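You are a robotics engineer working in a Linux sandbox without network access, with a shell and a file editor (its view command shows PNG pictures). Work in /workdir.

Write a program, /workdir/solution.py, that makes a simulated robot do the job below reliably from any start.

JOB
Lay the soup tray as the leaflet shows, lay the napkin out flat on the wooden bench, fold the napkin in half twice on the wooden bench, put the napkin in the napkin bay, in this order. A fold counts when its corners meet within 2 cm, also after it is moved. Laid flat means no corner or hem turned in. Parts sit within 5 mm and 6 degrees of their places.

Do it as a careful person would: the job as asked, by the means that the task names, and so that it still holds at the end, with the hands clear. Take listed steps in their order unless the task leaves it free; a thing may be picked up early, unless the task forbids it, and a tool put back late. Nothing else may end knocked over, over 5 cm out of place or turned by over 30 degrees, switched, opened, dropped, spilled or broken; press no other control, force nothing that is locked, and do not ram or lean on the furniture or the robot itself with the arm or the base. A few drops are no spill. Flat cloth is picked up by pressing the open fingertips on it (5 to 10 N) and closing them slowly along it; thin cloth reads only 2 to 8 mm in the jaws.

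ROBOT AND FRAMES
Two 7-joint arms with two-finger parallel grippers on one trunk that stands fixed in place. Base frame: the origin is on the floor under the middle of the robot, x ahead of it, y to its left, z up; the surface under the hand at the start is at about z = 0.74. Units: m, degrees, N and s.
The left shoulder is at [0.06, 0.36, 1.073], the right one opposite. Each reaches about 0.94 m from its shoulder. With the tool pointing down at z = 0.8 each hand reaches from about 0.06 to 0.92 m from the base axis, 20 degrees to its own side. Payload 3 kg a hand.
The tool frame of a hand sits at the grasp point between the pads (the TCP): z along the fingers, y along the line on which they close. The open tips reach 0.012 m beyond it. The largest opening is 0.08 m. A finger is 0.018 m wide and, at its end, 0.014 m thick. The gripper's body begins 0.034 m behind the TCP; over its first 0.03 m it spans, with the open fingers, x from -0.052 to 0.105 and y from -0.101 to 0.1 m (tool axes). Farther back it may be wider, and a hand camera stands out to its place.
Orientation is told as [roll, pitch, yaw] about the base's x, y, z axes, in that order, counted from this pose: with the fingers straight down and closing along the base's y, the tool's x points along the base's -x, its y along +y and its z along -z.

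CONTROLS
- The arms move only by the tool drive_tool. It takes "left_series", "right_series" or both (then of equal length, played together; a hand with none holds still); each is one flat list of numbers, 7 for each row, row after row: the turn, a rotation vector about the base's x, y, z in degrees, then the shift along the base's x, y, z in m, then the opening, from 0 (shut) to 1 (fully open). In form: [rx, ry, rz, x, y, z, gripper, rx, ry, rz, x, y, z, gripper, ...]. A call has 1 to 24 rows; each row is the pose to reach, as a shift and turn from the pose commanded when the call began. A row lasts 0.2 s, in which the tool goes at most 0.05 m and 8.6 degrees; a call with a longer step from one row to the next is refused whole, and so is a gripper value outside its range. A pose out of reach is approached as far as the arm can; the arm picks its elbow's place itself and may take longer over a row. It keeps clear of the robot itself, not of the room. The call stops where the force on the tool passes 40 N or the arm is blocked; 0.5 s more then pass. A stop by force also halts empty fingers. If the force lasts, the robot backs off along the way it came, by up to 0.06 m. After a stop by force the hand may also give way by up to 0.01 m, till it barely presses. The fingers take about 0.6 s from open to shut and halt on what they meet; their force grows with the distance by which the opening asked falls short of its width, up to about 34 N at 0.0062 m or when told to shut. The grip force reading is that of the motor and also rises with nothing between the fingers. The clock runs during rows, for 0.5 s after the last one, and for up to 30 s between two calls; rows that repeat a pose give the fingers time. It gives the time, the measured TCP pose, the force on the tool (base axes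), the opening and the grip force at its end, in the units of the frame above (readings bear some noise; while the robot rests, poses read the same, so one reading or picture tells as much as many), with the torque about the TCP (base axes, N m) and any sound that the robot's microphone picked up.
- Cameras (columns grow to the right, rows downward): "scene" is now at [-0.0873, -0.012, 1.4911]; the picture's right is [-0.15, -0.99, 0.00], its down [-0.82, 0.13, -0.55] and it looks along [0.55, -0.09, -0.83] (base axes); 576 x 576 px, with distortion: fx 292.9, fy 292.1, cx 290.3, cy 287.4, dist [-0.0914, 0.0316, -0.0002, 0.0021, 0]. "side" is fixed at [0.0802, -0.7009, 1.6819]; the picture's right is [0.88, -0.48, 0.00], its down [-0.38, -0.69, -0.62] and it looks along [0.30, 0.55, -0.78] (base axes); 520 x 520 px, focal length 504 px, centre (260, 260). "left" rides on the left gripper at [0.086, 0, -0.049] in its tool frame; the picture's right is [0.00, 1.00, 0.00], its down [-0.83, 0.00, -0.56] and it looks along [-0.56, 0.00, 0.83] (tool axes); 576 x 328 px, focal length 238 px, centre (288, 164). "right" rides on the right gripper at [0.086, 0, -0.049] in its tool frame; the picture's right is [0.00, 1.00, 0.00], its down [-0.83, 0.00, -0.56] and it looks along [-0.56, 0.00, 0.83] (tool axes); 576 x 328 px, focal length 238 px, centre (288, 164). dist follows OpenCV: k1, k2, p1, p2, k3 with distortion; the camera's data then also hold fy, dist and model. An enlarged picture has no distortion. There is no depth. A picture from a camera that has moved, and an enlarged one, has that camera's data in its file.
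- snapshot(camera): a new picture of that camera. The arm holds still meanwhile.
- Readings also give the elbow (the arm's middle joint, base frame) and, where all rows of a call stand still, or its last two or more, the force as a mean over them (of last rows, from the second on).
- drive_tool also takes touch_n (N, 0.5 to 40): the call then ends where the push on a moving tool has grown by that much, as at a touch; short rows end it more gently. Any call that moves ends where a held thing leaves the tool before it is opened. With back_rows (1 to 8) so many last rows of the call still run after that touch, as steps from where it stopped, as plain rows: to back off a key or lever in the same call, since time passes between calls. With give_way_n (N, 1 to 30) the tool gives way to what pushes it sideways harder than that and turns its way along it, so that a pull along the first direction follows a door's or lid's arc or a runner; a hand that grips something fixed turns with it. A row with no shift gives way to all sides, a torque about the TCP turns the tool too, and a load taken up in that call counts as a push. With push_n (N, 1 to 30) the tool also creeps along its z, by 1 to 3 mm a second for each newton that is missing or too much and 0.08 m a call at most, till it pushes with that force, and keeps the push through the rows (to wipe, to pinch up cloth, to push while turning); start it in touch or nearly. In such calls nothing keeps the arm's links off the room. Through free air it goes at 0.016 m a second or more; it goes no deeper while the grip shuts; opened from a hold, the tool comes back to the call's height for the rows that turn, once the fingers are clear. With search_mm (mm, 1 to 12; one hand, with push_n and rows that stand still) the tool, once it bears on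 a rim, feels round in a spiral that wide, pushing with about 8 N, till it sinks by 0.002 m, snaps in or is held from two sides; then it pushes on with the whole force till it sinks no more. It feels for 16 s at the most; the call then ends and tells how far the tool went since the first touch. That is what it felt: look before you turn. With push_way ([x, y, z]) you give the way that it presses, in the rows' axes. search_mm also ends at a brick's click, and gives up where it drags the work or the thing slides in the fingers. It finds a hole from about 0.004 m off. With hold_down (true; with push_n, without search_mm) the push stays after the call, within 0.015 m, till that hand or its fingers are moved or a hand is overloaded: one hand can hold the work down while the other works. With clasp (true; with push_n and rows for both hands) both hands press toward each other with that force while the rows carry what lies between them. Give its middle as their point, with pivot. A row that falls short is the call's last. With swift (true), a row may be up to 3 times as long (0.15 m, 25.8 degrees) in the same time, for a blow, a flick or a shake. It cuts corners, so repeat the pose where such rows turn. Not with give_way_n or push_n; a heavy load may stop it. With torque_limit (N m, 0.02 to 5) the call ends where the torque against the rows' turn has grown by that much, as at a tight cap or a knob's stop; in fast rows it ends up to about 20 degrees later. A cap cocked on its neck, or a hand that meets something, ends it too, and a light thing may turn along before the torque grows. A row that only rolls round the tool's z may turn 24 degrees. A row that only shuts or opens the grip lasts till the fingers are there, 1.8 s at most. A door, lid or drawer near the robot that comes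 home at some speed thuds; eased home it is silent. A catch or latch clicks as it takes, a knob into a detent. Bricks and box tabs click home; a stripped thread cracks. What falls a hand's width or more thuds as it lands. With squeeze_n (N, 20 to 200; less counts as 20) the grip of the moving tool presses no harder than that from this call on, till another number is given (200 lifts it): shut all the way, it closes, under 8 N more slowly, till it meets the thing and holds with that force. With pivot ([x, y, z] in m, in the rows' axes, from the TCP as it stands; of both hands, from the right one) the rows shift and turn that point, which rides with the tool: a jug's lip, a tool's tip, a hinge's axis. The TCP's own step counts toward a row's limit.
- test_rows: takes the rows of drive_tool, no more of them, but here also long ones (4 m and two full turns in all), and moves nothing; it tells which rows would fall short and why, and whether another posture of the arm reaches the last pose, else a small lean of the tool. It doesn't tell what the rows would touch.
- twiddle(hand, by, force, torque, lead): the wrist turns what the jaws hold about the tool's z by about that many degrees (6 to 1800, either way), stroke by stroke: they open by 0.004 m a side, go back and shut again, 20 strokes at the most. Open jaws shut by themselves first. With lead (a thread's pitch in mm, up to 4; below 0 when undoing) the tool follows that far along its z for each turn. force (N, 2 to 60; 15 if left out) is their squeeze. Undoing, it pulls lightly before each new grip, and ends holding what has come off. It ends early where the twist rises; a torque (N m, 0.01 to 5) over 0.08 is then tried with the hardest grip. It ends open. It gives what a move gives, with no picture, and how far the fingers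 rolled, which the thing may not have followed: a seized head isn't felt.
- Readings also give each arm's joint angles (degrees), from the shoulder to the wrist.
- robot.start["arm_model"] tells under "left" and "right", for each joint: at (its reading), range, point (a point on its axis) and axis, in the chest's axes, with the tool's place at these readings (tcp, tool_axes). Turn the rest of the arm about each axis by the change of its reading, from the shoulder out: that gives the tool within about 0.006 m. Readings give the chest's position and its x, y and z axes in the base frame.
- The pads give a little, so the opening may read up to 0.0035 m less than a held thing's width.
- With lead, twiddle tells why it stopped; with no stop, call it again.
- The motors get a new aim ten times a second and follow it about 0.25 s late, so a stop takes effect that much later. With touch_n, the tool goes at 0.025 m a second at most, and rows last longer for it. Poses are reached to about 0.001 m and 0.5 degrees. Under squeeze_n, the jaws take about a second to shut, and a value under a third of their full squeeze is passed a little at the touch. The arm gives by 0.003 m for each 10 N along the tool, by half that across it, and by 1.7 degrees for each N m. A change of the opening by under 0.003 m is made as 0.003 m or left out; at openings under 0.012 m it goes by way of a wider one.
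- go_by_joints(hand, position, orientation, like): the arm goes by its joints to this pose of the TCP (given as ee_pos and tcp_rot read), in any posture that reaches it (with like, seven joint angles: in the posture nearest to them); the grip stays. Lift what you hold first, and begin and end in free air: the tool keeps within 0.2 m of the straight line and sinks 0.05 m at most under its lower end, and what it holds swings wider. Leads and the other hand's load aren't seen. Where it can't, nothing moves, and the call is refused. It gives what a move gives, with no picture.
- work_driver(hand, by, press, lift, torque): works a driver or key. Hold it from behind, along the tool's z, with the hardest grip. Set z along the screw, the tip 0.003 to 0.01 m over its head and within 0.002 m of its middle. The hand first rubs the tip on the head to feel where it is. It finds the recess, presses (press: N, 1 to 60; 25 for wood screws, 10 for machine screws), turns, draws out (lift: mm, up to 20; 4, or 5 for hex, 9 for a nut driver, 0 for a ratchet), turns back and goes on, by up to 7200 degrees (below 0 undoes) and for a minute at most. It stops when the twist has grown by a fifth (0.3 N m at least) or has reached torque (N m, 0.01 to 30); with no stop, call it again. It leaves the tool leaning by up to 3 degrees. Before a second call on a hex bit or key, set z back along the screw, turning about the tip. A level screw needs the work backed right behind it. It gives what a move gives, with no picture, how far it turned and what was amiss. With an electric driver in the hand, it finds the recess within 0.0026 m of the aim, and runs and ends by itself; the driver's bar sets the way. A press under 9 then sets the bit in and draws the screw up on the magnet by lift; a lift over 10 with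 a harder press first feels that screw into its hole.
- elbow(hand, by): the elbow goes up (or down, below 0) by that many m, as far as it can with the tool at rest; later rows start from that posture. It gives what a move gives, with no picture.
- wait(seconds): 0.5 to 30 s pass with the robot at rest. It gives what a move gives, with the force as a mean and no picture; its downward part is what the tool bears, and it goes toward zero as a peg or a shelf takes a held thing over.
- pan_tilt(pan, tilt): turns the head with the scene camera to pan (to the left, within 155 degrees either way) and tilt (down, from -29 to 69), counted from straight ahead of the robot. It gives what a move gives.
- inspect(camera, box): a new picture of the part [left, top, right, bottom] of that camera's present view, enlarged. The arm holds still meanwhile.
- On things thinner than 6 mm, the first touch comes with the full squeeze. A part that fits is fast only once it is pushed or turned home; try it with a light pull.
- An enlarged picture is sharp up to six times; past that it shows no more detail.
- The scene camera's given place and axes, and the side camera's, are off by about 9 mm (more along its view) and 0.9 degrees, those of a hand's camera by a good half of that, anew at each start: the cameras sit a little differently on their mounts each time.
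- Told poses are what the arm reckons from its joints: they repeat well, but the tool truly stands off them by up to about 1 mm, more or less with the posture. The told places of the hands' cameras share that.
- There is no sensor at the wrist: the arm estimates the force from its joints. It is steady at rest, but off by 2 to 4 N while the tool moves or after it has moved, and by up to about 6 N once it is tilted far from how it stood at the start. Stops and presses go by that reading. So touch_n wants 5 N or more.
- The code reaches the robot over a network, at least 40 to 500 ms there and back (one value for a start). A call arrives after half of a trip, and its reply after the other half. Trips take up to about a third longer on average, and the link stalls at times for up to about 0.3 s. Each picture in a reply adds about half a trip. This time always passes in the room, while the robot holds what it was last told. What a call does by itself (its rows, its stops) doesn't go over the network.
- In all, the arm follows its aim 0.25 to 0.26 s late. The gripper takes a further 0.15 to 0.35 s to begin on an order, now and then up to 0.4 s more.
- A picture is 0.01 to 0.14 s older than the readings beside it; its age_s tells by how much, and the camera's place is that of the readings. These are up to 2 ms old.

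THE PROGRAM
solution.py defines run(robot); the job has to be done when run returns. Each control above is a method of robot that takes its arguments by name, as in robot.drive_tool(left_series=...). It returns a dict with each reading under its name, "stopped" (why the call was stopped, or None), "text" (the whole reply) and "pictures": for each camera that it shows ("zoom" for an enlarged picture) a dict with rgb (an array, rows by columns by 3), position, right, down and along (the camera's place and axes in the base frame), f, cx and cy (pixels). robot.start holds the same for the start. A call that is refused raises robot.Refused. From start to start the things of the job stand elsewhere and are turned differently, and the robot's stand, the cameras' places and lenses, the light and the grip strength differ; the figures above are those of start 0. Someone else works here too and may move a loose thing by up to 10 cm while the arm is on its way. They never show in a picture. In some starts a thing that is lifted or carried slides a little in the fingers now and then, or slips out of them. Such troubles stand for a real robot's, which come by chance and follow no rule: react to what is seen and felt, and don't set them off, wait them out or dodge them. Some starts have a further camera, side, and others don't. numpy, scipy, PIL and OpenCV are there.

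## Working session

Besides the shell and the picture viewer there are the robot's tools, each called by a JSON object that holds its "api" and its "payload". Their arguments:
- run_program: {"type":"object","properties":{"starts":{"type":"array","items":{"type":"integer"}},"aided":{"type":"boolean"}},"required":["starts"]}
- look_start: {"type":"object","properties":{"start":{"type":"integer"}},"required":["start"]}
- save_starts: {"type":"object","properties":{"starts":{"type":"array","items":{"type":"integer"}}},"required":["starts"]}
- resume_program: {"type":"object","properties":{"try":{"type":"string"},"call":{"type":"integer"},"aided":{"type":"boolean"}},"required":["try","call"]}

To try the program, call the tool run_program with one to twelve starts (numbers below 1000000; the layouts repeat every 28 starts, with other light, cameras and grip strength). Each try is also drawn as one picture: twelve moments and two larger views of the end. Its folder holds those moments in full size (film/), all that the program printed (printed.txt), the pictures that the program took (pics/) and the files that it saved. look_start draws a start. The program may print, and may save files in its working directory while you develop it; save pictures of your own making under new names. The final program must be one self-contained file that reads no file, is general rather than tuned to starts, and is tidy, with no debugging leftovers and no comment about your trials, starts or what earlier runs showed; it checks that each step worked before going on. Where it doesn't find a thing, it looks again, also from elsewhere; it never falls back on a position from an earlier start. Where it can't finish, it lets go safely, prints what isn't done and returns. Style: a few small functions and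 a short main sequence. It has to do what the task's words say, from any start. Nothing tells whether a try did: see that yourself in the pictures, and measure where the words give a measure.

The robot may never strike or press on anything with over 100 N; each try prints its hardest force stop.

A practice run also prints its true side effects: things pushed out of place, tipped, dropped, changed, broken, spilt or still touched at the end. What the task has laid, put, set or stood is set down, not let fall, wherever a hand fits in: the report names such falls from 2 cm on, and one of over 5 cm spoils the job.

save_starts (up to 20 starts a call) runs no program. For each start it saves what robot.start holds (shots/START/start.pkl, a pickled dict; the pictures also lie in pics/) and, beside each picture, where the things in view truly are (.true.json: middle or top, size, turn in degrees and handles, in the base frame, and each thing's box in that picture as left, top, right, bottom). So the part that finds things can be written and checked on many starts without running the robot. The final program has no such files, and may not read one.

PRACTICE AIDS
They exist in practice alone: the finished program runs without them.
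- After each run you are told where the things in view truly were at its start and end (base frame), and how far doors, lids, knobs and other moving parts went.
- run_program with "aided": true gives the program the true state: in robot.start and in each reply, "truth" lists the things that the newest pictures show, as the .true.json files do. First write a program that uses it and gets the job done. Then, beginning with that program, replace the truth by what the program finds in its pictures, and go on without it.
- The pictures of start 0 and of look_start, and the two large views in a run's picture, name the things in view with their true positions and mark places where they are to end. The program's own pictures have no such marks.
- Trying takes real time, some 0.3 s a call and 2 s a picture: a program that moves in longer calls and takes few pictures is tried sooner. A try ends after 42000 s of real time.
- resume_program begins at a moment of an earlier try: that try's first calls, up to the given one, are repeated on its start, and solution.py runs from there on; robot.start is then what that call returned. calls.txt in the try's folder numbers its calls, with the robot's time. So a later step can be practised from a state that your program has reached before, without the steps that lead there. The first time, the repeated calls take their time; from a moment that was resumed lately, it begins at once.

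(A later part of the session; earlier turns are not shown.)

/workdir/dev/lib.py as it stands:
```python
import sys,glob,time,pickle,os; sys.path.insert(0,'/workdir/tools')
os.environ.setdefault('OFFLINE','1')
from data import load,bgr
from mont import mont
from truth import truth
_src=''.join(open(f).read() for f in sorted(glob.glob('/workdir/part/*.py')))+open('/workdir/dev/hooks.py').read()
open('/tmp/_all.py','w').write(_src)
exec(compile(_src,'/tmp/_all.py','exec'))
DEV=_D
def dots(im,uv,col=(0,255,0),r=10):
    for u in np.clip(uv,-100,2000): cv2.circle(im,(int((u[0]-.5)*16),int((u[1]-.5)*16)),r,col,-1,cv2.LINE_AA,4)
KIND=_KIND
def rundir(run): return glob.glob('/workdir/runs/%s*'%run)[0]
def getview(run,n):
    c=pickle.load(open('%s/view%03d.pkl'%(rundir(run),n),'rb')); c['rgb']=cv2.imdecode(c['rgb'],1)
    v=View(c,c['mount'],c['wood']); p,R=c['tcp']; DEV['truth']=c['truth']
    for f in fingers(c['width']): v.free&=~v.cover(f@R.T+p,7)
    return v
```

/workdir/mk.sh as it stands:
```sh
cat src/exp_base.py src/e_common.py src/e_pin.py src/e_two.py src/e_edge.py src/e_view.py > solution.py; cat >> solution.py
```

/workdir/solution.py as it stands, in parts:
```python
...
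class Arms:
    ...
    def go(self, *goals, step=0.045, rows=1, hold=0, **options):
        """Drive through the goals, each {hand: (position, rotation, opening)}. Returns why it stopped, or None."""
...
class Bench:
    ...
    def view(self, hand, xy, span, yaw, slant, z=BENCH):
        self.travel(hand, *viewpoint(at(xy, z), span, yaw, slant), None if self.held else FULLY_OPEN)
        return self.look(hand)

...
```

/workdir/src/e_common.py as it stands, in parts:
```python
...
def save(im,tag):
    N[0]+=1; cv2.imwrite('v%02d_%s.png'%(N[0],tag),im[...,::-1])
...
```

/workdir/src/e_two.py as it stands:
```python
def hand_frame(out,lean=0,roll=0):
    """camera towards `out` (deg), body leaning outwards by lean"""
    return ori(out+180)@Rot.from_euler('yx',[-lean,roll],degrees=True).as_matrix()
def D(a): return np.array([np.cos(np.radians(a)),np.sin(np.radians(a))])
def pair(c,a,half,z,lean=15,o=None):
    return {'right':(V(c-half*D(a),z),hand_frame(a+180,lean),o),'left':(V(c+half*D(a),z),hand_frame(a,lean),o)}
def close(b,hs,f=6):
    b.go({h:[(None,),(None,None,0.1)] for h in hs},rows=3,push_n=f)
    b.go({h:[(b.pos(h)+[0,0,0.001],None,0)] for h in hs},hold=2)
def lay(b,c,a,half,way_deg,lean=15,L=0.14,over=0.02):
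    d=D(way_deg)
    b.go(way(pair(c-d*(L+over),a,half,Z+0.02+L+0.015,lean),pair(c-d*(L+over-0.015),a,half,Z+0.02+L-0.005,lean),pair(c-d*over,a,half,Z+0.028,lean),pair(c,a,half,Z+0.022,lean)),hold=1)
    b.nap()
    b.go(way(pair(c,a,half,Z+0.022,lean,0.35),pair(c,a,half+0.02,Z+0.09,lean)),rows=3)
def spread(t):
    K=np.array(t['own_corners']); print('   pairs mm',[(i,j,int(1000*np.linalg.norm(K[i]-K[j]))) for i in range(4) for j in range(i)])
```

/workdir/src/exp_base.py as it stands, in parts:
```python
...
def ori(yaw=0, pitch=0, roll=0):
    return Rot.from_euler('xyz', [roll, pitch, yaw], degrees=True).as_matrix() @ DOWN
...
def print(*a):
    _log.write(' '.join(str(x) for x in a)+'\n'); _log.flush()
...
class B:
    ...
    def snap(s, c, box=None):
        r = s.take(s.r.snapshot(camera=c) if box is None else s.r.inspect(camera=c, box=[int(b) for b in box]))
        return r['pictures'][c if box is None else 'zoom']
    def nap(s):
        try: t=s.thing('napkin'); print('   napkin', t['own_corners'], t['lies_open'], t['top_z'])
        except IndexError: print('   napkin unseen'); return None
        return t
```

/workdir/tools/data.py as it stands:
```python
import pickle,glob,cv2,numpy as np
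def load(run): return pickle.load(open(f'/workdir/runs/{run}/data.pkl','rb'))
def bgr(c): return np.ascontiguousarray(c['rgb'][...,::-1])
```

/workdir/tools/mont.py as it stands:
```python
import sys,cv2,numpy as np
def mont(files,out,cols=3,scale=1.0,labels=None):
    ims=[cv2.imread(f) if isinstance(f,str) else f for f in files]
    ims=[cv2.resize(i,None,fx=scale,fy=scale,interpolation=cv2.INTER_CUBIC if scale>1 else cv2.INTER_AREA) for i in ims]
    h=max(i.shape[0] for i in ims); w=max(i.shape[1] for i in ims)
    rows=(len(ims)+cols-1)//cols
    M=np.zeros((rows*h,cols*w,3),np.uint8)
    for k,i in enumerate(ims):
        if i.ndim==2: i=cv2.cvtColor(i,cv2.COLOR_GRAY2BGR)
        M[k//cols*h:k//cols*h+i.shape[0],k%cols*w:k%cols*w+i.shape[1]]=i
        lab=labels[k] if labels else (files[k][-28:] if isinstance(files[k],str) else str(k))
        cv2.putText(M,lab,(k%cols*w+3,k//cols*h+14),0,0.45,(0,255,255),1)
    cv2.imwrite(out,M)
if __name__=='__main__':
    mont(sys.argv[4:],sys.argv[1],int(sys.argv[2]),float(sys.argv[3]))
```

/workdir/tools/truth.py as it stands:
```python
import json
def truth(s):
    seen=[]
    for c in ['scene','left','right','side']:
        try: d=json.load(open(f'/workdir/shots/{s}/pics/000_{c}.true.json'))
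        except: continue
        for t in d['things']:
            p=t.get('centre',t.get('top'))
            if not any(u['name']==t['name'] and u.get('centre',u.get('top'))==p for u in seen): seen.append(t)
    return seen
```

View /workdir/view/a.png

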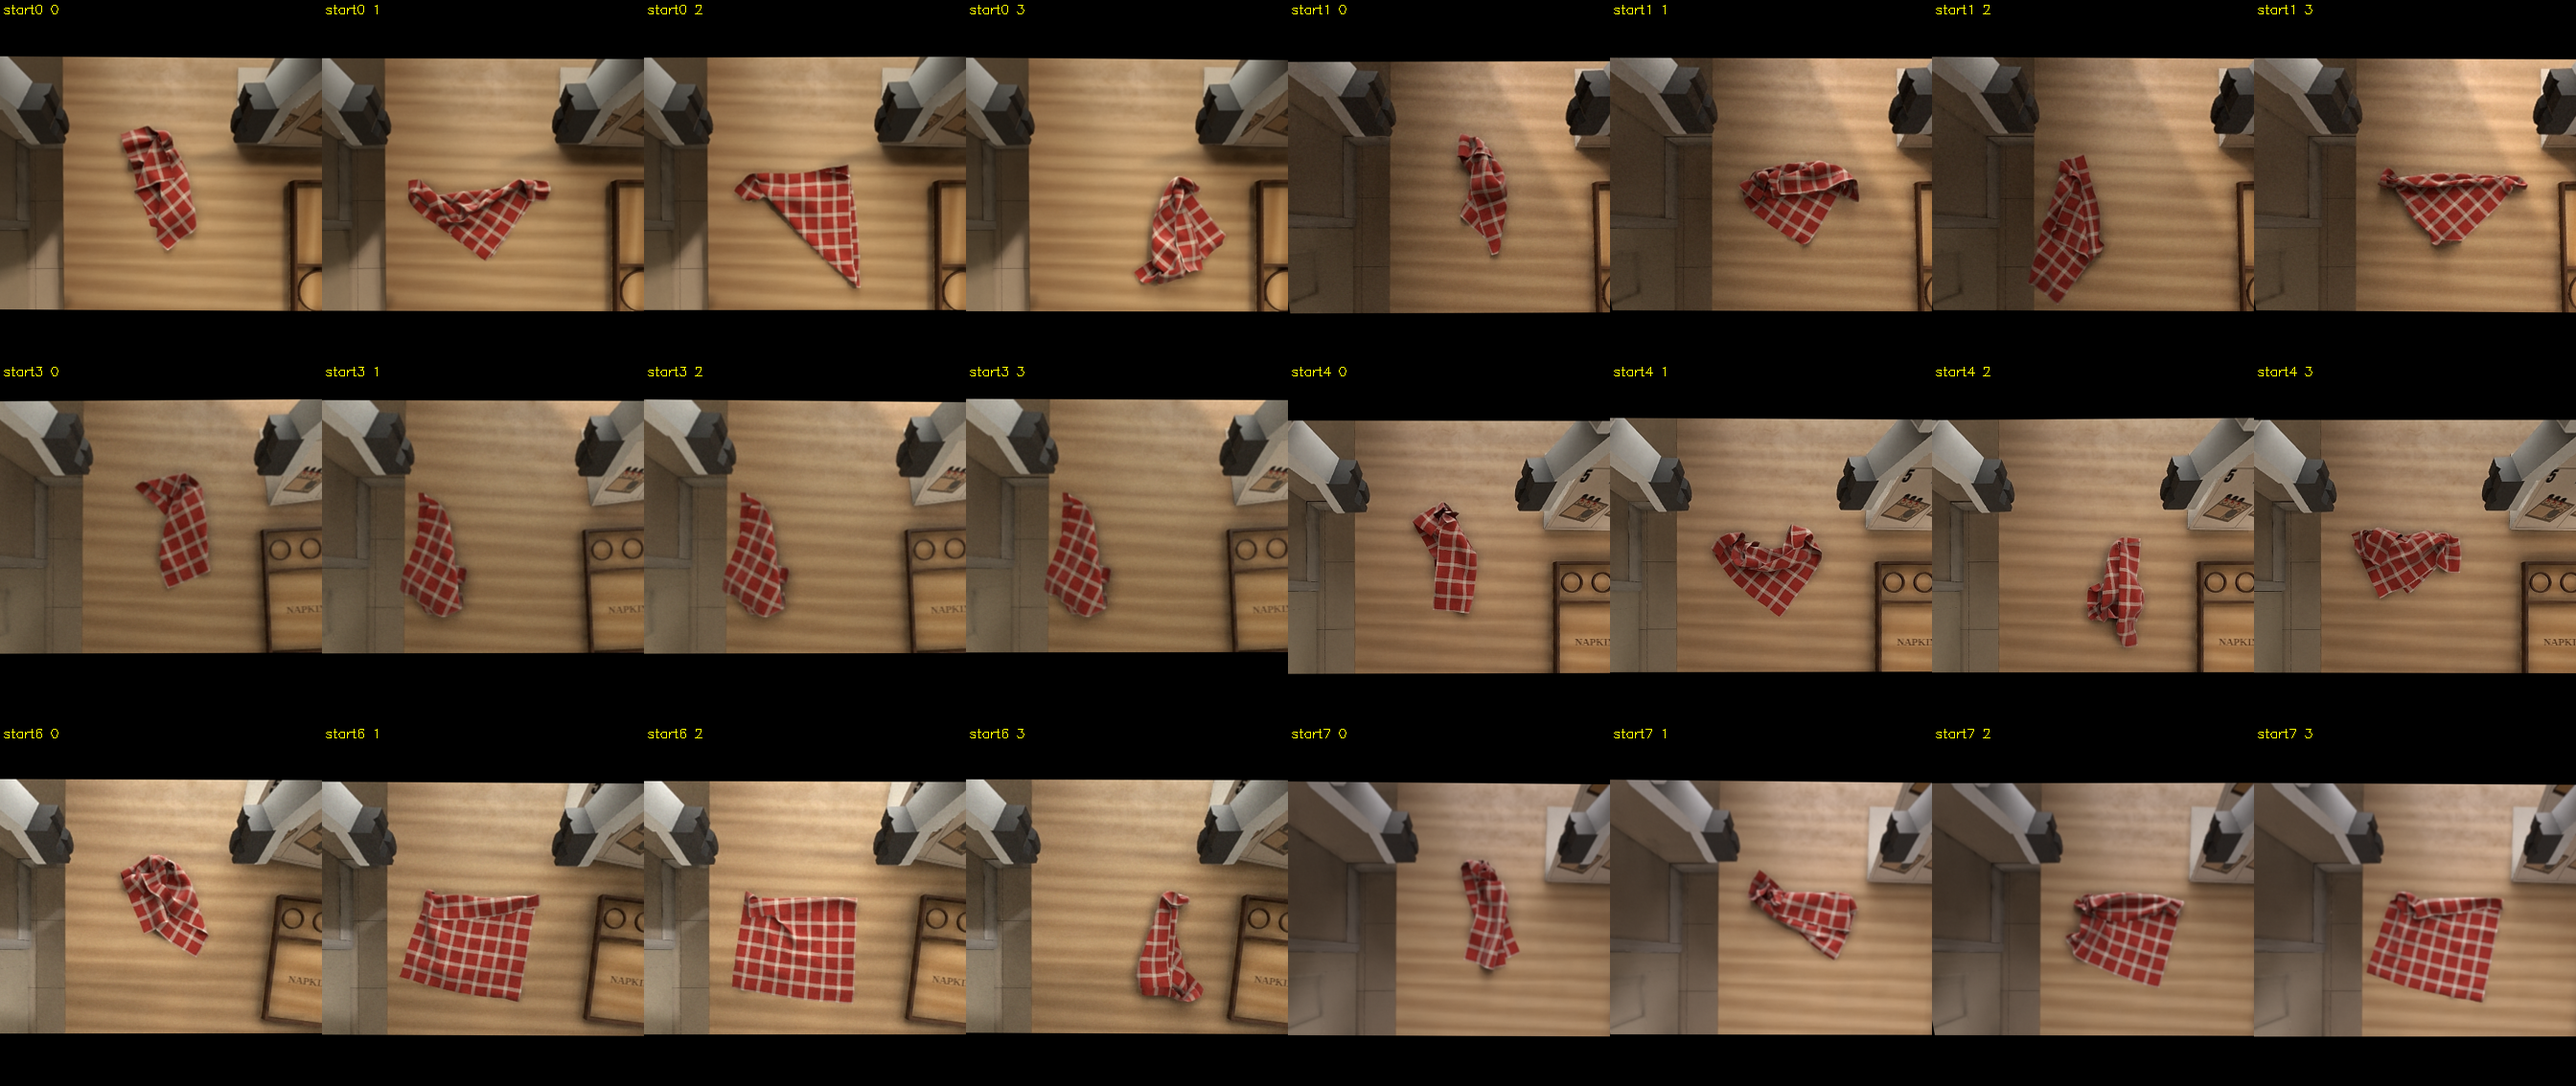

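```bash
cd /workdir && cp solution.py /tmp/keep_solution.py && bash mk.sh <<'E'
def run(robot):
    b=B(robot)
    p,R=view([0.46,0.38,0.74],0.40,0,0)
    b.go({'right':[([0.4,0.0,1.05],ori(0))],'left':[(p,R,1)]})
    c=b.snap('left'); t=b.nap(); pickle.dump(c,open('full.pkl','wb'))
    for k,box in enumerate(([168,44,408,284],[188,164,308,284],[100,10,476,318])):
        r=b.r.inspect(camera='left',box=box); z=r['pictures']['zoom']
        print({a:(v.shape if a=='rgb' else v) for a,v in z.items()}); print(r['text'])
        pickle.dump(z,open('z%d.pkl'%k,'wb')); save(z['rgb'],'z')
E
sed -n 30,42p runs/007_start6/calls.txt | cut -c1-150
```

```text
30 76.7 s drive_tool
31 76.8 s snapshot
32 76.9 s snapshot
33 79.9 s drive_tool
34 80.0 s inspect
35 83.0 s drive_tool
36 85.3 s drive_tool
37 87.5 s drive_tool
38 89.7 s drive_tool
39 89.7 s snapshot
40 93.7 s drive_tool
41 95.0 s drive_tool
42 97.5 s drive_tool
```

{"api": "resume_program", "payload": {"try": "007_start6", "call": 38, "aided": true}}

```text
start 6: the program ran to its end; ended at 91 s after 5 calls; force stops 0; side effects: none; picture: runs/043_start6/film.png
truly, at the start (base frame, m): soup tray middle [0.454, -0.077, 0.751], turned -97.0 degrees; straw bowl stand middle [0.269, -0.413, 0.762], turned -96.0 degrees; clay soup bowl middle [0.304, -0.546, 0.781], turned -171.0 degrees; soup bowl lid middle [0.432, -0.456, 0.771], turned -88.0 degrees; sauce dish middle [0.563, -0.413, 0.767], turned -88.0 degrees; sauce dish middle [0.541, -0.547, 0.767], turned -50.0 degrees; sauce dish middle [0.429, -0.552, 0.767], turned -81.0 degrees; cork coaster middle [0.42, -0.352, 0.757], turned -88.0 degrees; red clay tumbler middle [0.504, -0.349, 0.786], turned -88.0 degrees; salt shaker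 middle [0.664, -0.412, 0.769], turned 148.0 degrees; napkin middle [0.834, 0.411, 0.758], its own corners [[0.805, 0.379, 0.741], [0.777, 0.456, 0.78], [0.783, 0.482, 0.741], [0.909, 0.354, 0.741]], 26% lying open; wooden bench top [0.63, -0.1, 0.74], turned -90.0 degrees; napkin bay top [0.414, -0.01, 0.746], turned -97.0 degrees; tray leaflet middle [0.785, -0.052, 0.873], turned -101.0 degrees; table ware board middle [0.429, -0.438, 0.745], turned -88.0 degrees
truly, at the end (base frame, m): soup tray middle [0.454, -0.077, 0.751], turned -97.0 degrees; straw bowl stand middle [0.269, -0.413, 0.762], turned -96.0 degrees; clay soup bowl middle [0.304, -0.546, 0.781], turned -171.0 degrees; soup bowl lid middle [0.432, -0.456, 0.771], turned -88.0 degrees; sauce dish middle [0.563, -0.413, 0.767], turned -88.0 degrees; sauce dish middle [0.541, -0.547, 0.767], turned -50.0 degrees; sauce dish middle [0.429, -0.552, 0.767], turned -81.0 degrees; cork coaster middle [0.42, -0.352, 0.757], turned -88.0 degrees; red clay tumbler middle [0.504, -0.349, 0.786], turned -88.0 degrees; salt shaker middle [0.664, -0.412, 0.769], turned 148.0 degrees; napkin middle [0.453, 0.389, 0.742], its own corners [[0.602, 0.231, 0.741], [0.296, 0.256, 0.742], [0.305, 0.535, 0.741], [0.604, 0.531, 0.741]], 95% lying open; wooden bench top [0.63, -0.1, 0.74], turned -90.0 degrees; napkin bay top [0.414, -0.01, 0.746], turned -97.0 degrees; tray leaflet middle [0.785, -0.052, 0.873], turned -101.0 degrees
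```

```bash
cd /workdir && cut -c1-600 runs/043_start6/log.txt | head -30; cat > /tmp/a.py <<'E'
exec(open('/workdir/dev/lib.py').read())
ims=[cv2.imread(f) for f in sorted(glob.glob('/workdir/runs/043_start6/v0*.png'))]
print([i.shape for i in ims])
mont(ims[:2],'/workdir/view/a.png',2,1.0,['',''])
E
python /tmp/a.py
```

```text
go 90.7 (real 1.3) None ('right', [0.4003, -0.0004, 1.0504], [0.0, -0.3, 0.0], [-1.4, -0.2, -0.5], 0.0398, 0.0) ('left', [0.5049, 0.3803, 1.051], [0.0, 34.0, 0.0], [-0.4, 0.3, 0.1], 0.0799, 0.1) []
   napkin [[0.602, 0.231, 0.741], [0.296, 0.256, 0.742], [0.305, 0.535, 0.741], [0.604, 0.531, 0.741]] 0.95 0.753
{'position': array([0.4609, 0.3803, 1.1397]), 'right': array([1.6e-03, 1.0e+00, 4.0e-04]), 'down': array([ 1.    , -0.0016,  0.0039]), 'along': array([ 3.9e-03,  4.0e-04, -1.0e+00]), 'f': 325.7, 'cx': 288.0, 'cy': 164.0, 'age_s': 0.048, 'rgb': (328, 576, 3)}
1.37 times; it has an f, cx and cy of its own
{'position': array([0.4612, 0.3802, 1.1397]), 'right': array([1.8e-03, 1.0e+00, 4.0e-04]), 'down': array([ 1.    , -0.0018,  0.0041]), 'along': array([ 4.1e-03,  4.0e-04, -1.0e+00]), 'f': 651.5, 'cx': 397.3, 'cy': 0.0, 'age_s': 0.021, 'rgb': (328, 576, 3)}
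2.73 times; it has an f, cx and cy of its own
{'position': array([0.461 , 0.3802, 1.1398]), 'right': array([1.8e-03, 1.0e+00, 4.0e-04]), 'down': array([ 1.    , -0.0018,  0.0044]), 'along': array([ 4.4e-03,  4.0e-04, -1.0e+00]), 'f': 253.8, 'cx': 288.0, 'cy': 164.0, 'age_s': 0.042, 'rgb': (328, 576, 3)}
1.06 times; it has an f, cx and cy of its own
[(328, 576, 3), (328, 576, 3), (328, 576, 3)]
```

View /workdir/view/a.png

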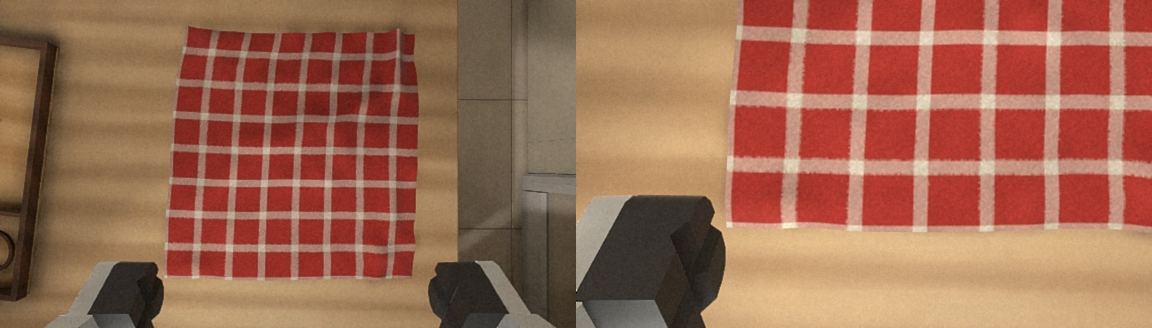

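```bash
cd /workdir && cp /tmp/keep_solution.py solution.py; sed -e 's/np.float64//g' runs/029_start6/log.txt | cut -c1-330; echo; sed -e 's/np.float64//g' runs/035_start6/log.txt | cut -c1-220
```

```text
   napkin [[0.281, 0.268, 0.741], [0.291, 0.275, 0.741], [0.582, 0.334, 0.745], [0.577, 0.331, 0.741]] 0.5 0.76
byj 123.0 None [0.4242, 0.3431, 0.8996]
   J [16.8, -12.9, -17.7, 163.4, 24.0, 28.0, -99.9] [0.0729, 0.3819, 1.3989] [58.3, -23.0, -16.8, 152.9, -8.3, 49.5, -12.0] [0.054, -0.4159, 1.395]
byj 126.0 None [0.4729, 0.1079, 0.9008]
   J [16.8, -12.9, -17.7, 163.3, 23.9, 28.1, -99.8] [0.0729, 0.3819, 1.3989] [53.0, 22.8, -6.0, 116.8, 26.4, 34.2, -75.1] [0.186, -0.2069, 1.333]
go 128.3 (real 6.5) None ('right', [0.4628, 0.1583, 0.7632], [0.3, -14.9, 101.7], [-2.0, -1.2, -1.6], 0.0761, 0.1) ('left', [0.434, 0.2933, 0.7649], [0.0, -14.8, -78.6], [0.4, 0.4, -1.4], 0.0779, 0.2) []
go 134.2 (real 28.4) None ('left', [0.4347, 0.29, 0.7559], [0.0, -14.8, -78.5], [-0.7, -0.1, 4.4], 0.0077, 0.3) ('right', [0.4627, 0.1609, 0.754], [0.0, -14.7, 101.8], [-2.0, -2.1, 5.0], 0.0075, 0.3) []
go 135.3 (real 6.9) None ('left', [0.4347, 0.2899, 0.7559], [0.0, -14.7, -78.5], [-1.7, 0.6, 2.8], 0.0037, 19.1) ('right', [0.4616, 0.1609, 0.7542], [0.1, -14.6, 101.8], [-4.8, -4.3, 4.6], 0.0022, 16.9) []
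   napkin [[0.316, 0.286, 0.741], [0.332, 0.293, 0.741], [0.549, 0.331, 0.744], [0.547, 0.329, 0.741]] 0.4 0.774
go 139.5 (real 21.9) None ('right', [0.4627, 0.1623, 0.9184], [0.2, -15.1, 101.7], [-0.4, -2.3, 0.0], 0.0022, 16.8) ('left', [0.4356, 0.2901, 0.9184], [0.1, -14.9, -78.4], [-1.6, 0.9, -0.5], 0.0037, 20.1) []
   napkin [[0.436, 0.305, 0.781], [0.416, 0.311, 0.804], [0.444, 0.301, 0.782], [0.437, 0.292, 0.782]] 0.07 0.937
go 141.8 (real 14.2) None ('right', [0.5691, 0.1836, 0.7621], [-0.3, -14.9, 101.8], [-1.2, -0.6, -0.4], 0.0022, 17.3) ('left', [0.5432, 0.3118, 0.7625], [-0.1, -15.2, -77.9], [-1.4, -0.1, 1.2], 0.0042, 20.2) []
   napkin [[0.421, 0.304, 0.741], [0.437, 0.316, 0.741], [0.432, 0.299, 0.741], [0.427, 0.289, 0.741]] 0.24 0.781
go 144.3 (real 9.7) None ('right', [0.5743, 0.1644, 0.8296], [0.2, -15.1, 101.7], [-1.8, -2.5, -1.6], 0.0284, 0.0) ('left', [0.5391, 0.3321, 0.8302], [0.0, -14.8, -78.4], [-1.1, 0.0, -1.1], 0.0277, 0.1) []
go 147.7 (real 4.0) None ('right', [0.3501, -0.0989, 0.9996], [-0.1, 0.0, 60.1], [-1.1, -1.2, -1.6], 0.0284, 0.1) ('left', [0.5386, 0.3823, 0.9794], [0.0, -14.8, -78.4], [-2.3, 0.0, -0.7], 0.0277, 0.1) []
go 150.6 (real 3.5) None ('left', [0.5306, 0.2706, 1.05], [0.0, 19.7, 0.0], [1.0, 1.7, -1.6], 0.0796, 0.1) []
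   napkin [[0.42, 0.304, 0.741], [0.435, 0.316, 0.741], [0.432, 0.299, 0.741], [0.427, 0.289, 0.741]] 0.28 0.76
   pairs mm [(1, 0, 19), (2, 0, 13), (2, 1, 17), (3, 0, 16), (3, 1, 28), (3, 2, 11)]

   napkin [[0.42, 0.304, 0.741], [0.435, 0.316, 0.741], [0.432, 0.299, 0.741], [0.427, 0.289, 0.741]] 0.28 0.76
byj 155.1 None [0.5871, 0.2896, 0.8999]
   J [7.3, 12.3, 0.3, 130.8, -0.3, 37.2, -70.0] [0.2059, 0.3409, 1.3639] [54.0, -22.4, -12.2, 153.0, -6.3, 49.1, -13.3] [0.047, -0.4081, 1.3959]
go 156.7 (real 2.0) None ('left', [0.5646, 0.2851, 0.7657], [-1.1, -0.4, -78.3], [-0.7, 0.8, -0.8], 0.0675, 0.2) []
   torque -0.14880125701824845
go 158.7 (real 8.1) None ('left', [0.5657, 0.2849, 0.7535], [-1.4, -0.3, -78.4], [-1.7, 1.7, 15.7], 0.0682, 1.0) []
   torque 0.3234028167757058
go 162.7 (real 23.7) stopped in row 16 (left hand): the held thing left the tool; the commanded pose is now the measured one ('left', [0.5412, 0.2786, 0.7546], [-3.2, 0.1, -77.7], [0.3, -0.3, 0.0], 0.0108, 1.3) []
go 163.8 (real 5.9) None ('left', [0.5411, 0.2786, 0.7547], [-3.2, 0.1, -77.7], [1.0, -0.2, -0.4], 0.0035, 6.2) []
   napkin [[0.42, 0.302, 0.741], [0.436, 0.316, 0.741], [0.432, 0.297, 0.741], [0.427, 0.287, 0.741]] 0.24 0.773
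go 166.3 (real 16.4) None ('left', [0.4633, 0.2621, 0.9002], [0.1, 0.0, -78.0], [0.2, 0.2, -1.9], 0.0033, 5.6) []
   napkin [[0.452, 0.309, 0.769], [0.439, 0.314, 0.789], [0.457, 0.313, 0.752], [0.454, 0.304, 0.769]] 0.08 0.915
go 169.5 (real 18.7) None ('left', [0.5302, 0.3276, 0.7621], [0.1, 0.0, -78.1], [-0.5, -0.3, -0.1], 0.0033, 5.8) []
   napkin [[0.408, 0.355, 0.743], [0.425, 0.363, 0.741], [0.41, 0.352, 0.741], [0.411, 0.346, 0.742]] 0.23 0.778
go 171.3 (real 9.7) None ('left', [0.5505, 0.3314, 0.8301], [0.1, 0.0, -78.1], [0.1, 0.5, -2.2], 0.0405, 0.1) []
go 174.1 (real 3.3) None ('left', [0.5306, 0.2702, 1.0511], [-0.1, 19.8, 0.3], [-0.8, 0.9, -1.5], 0.0799, 0.1) []
   napkin [[0.418, 0.357, 0.743], [0.434, 0.366, 0.741], [0.419, 0.354, 0.741], [0.421, 0.348, 0.742]] 0.24 0.779
   pairs mm [(1, 0, 18), (2, 0, 3), (2, 1, 19), (3, 0, 9), (3, 1, 22), (3, 2, 6)]
```

```bash
cd /workdir && cat > /tmp/a.py <<'E'
exec(open('/workdir/dev/lib.py').read())
fs=['023_start6/v01_o.png','029_start6/v03_r.png','029_start6/v04_l.png','029_start6/v05_hang.png','029_start6/v06_o.png']+[f[14:] for f in sorted(glob.glob('/workdir/runs/035_start6/v*.png'))][1:]
ims=[cv2.imread('/workdir/runs/'+f) for f in fs]
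ims=[cv2.copyMakeBorder(i,0,576-i.shape[0],0,576-i.shape[1],cv2.BORDER_CONSTANT) for i in ims]
mont(ims,'/workdir/view/a.png',4,0.7,fs)
E
python /tmp/a.py
```

```text
(no output)
```

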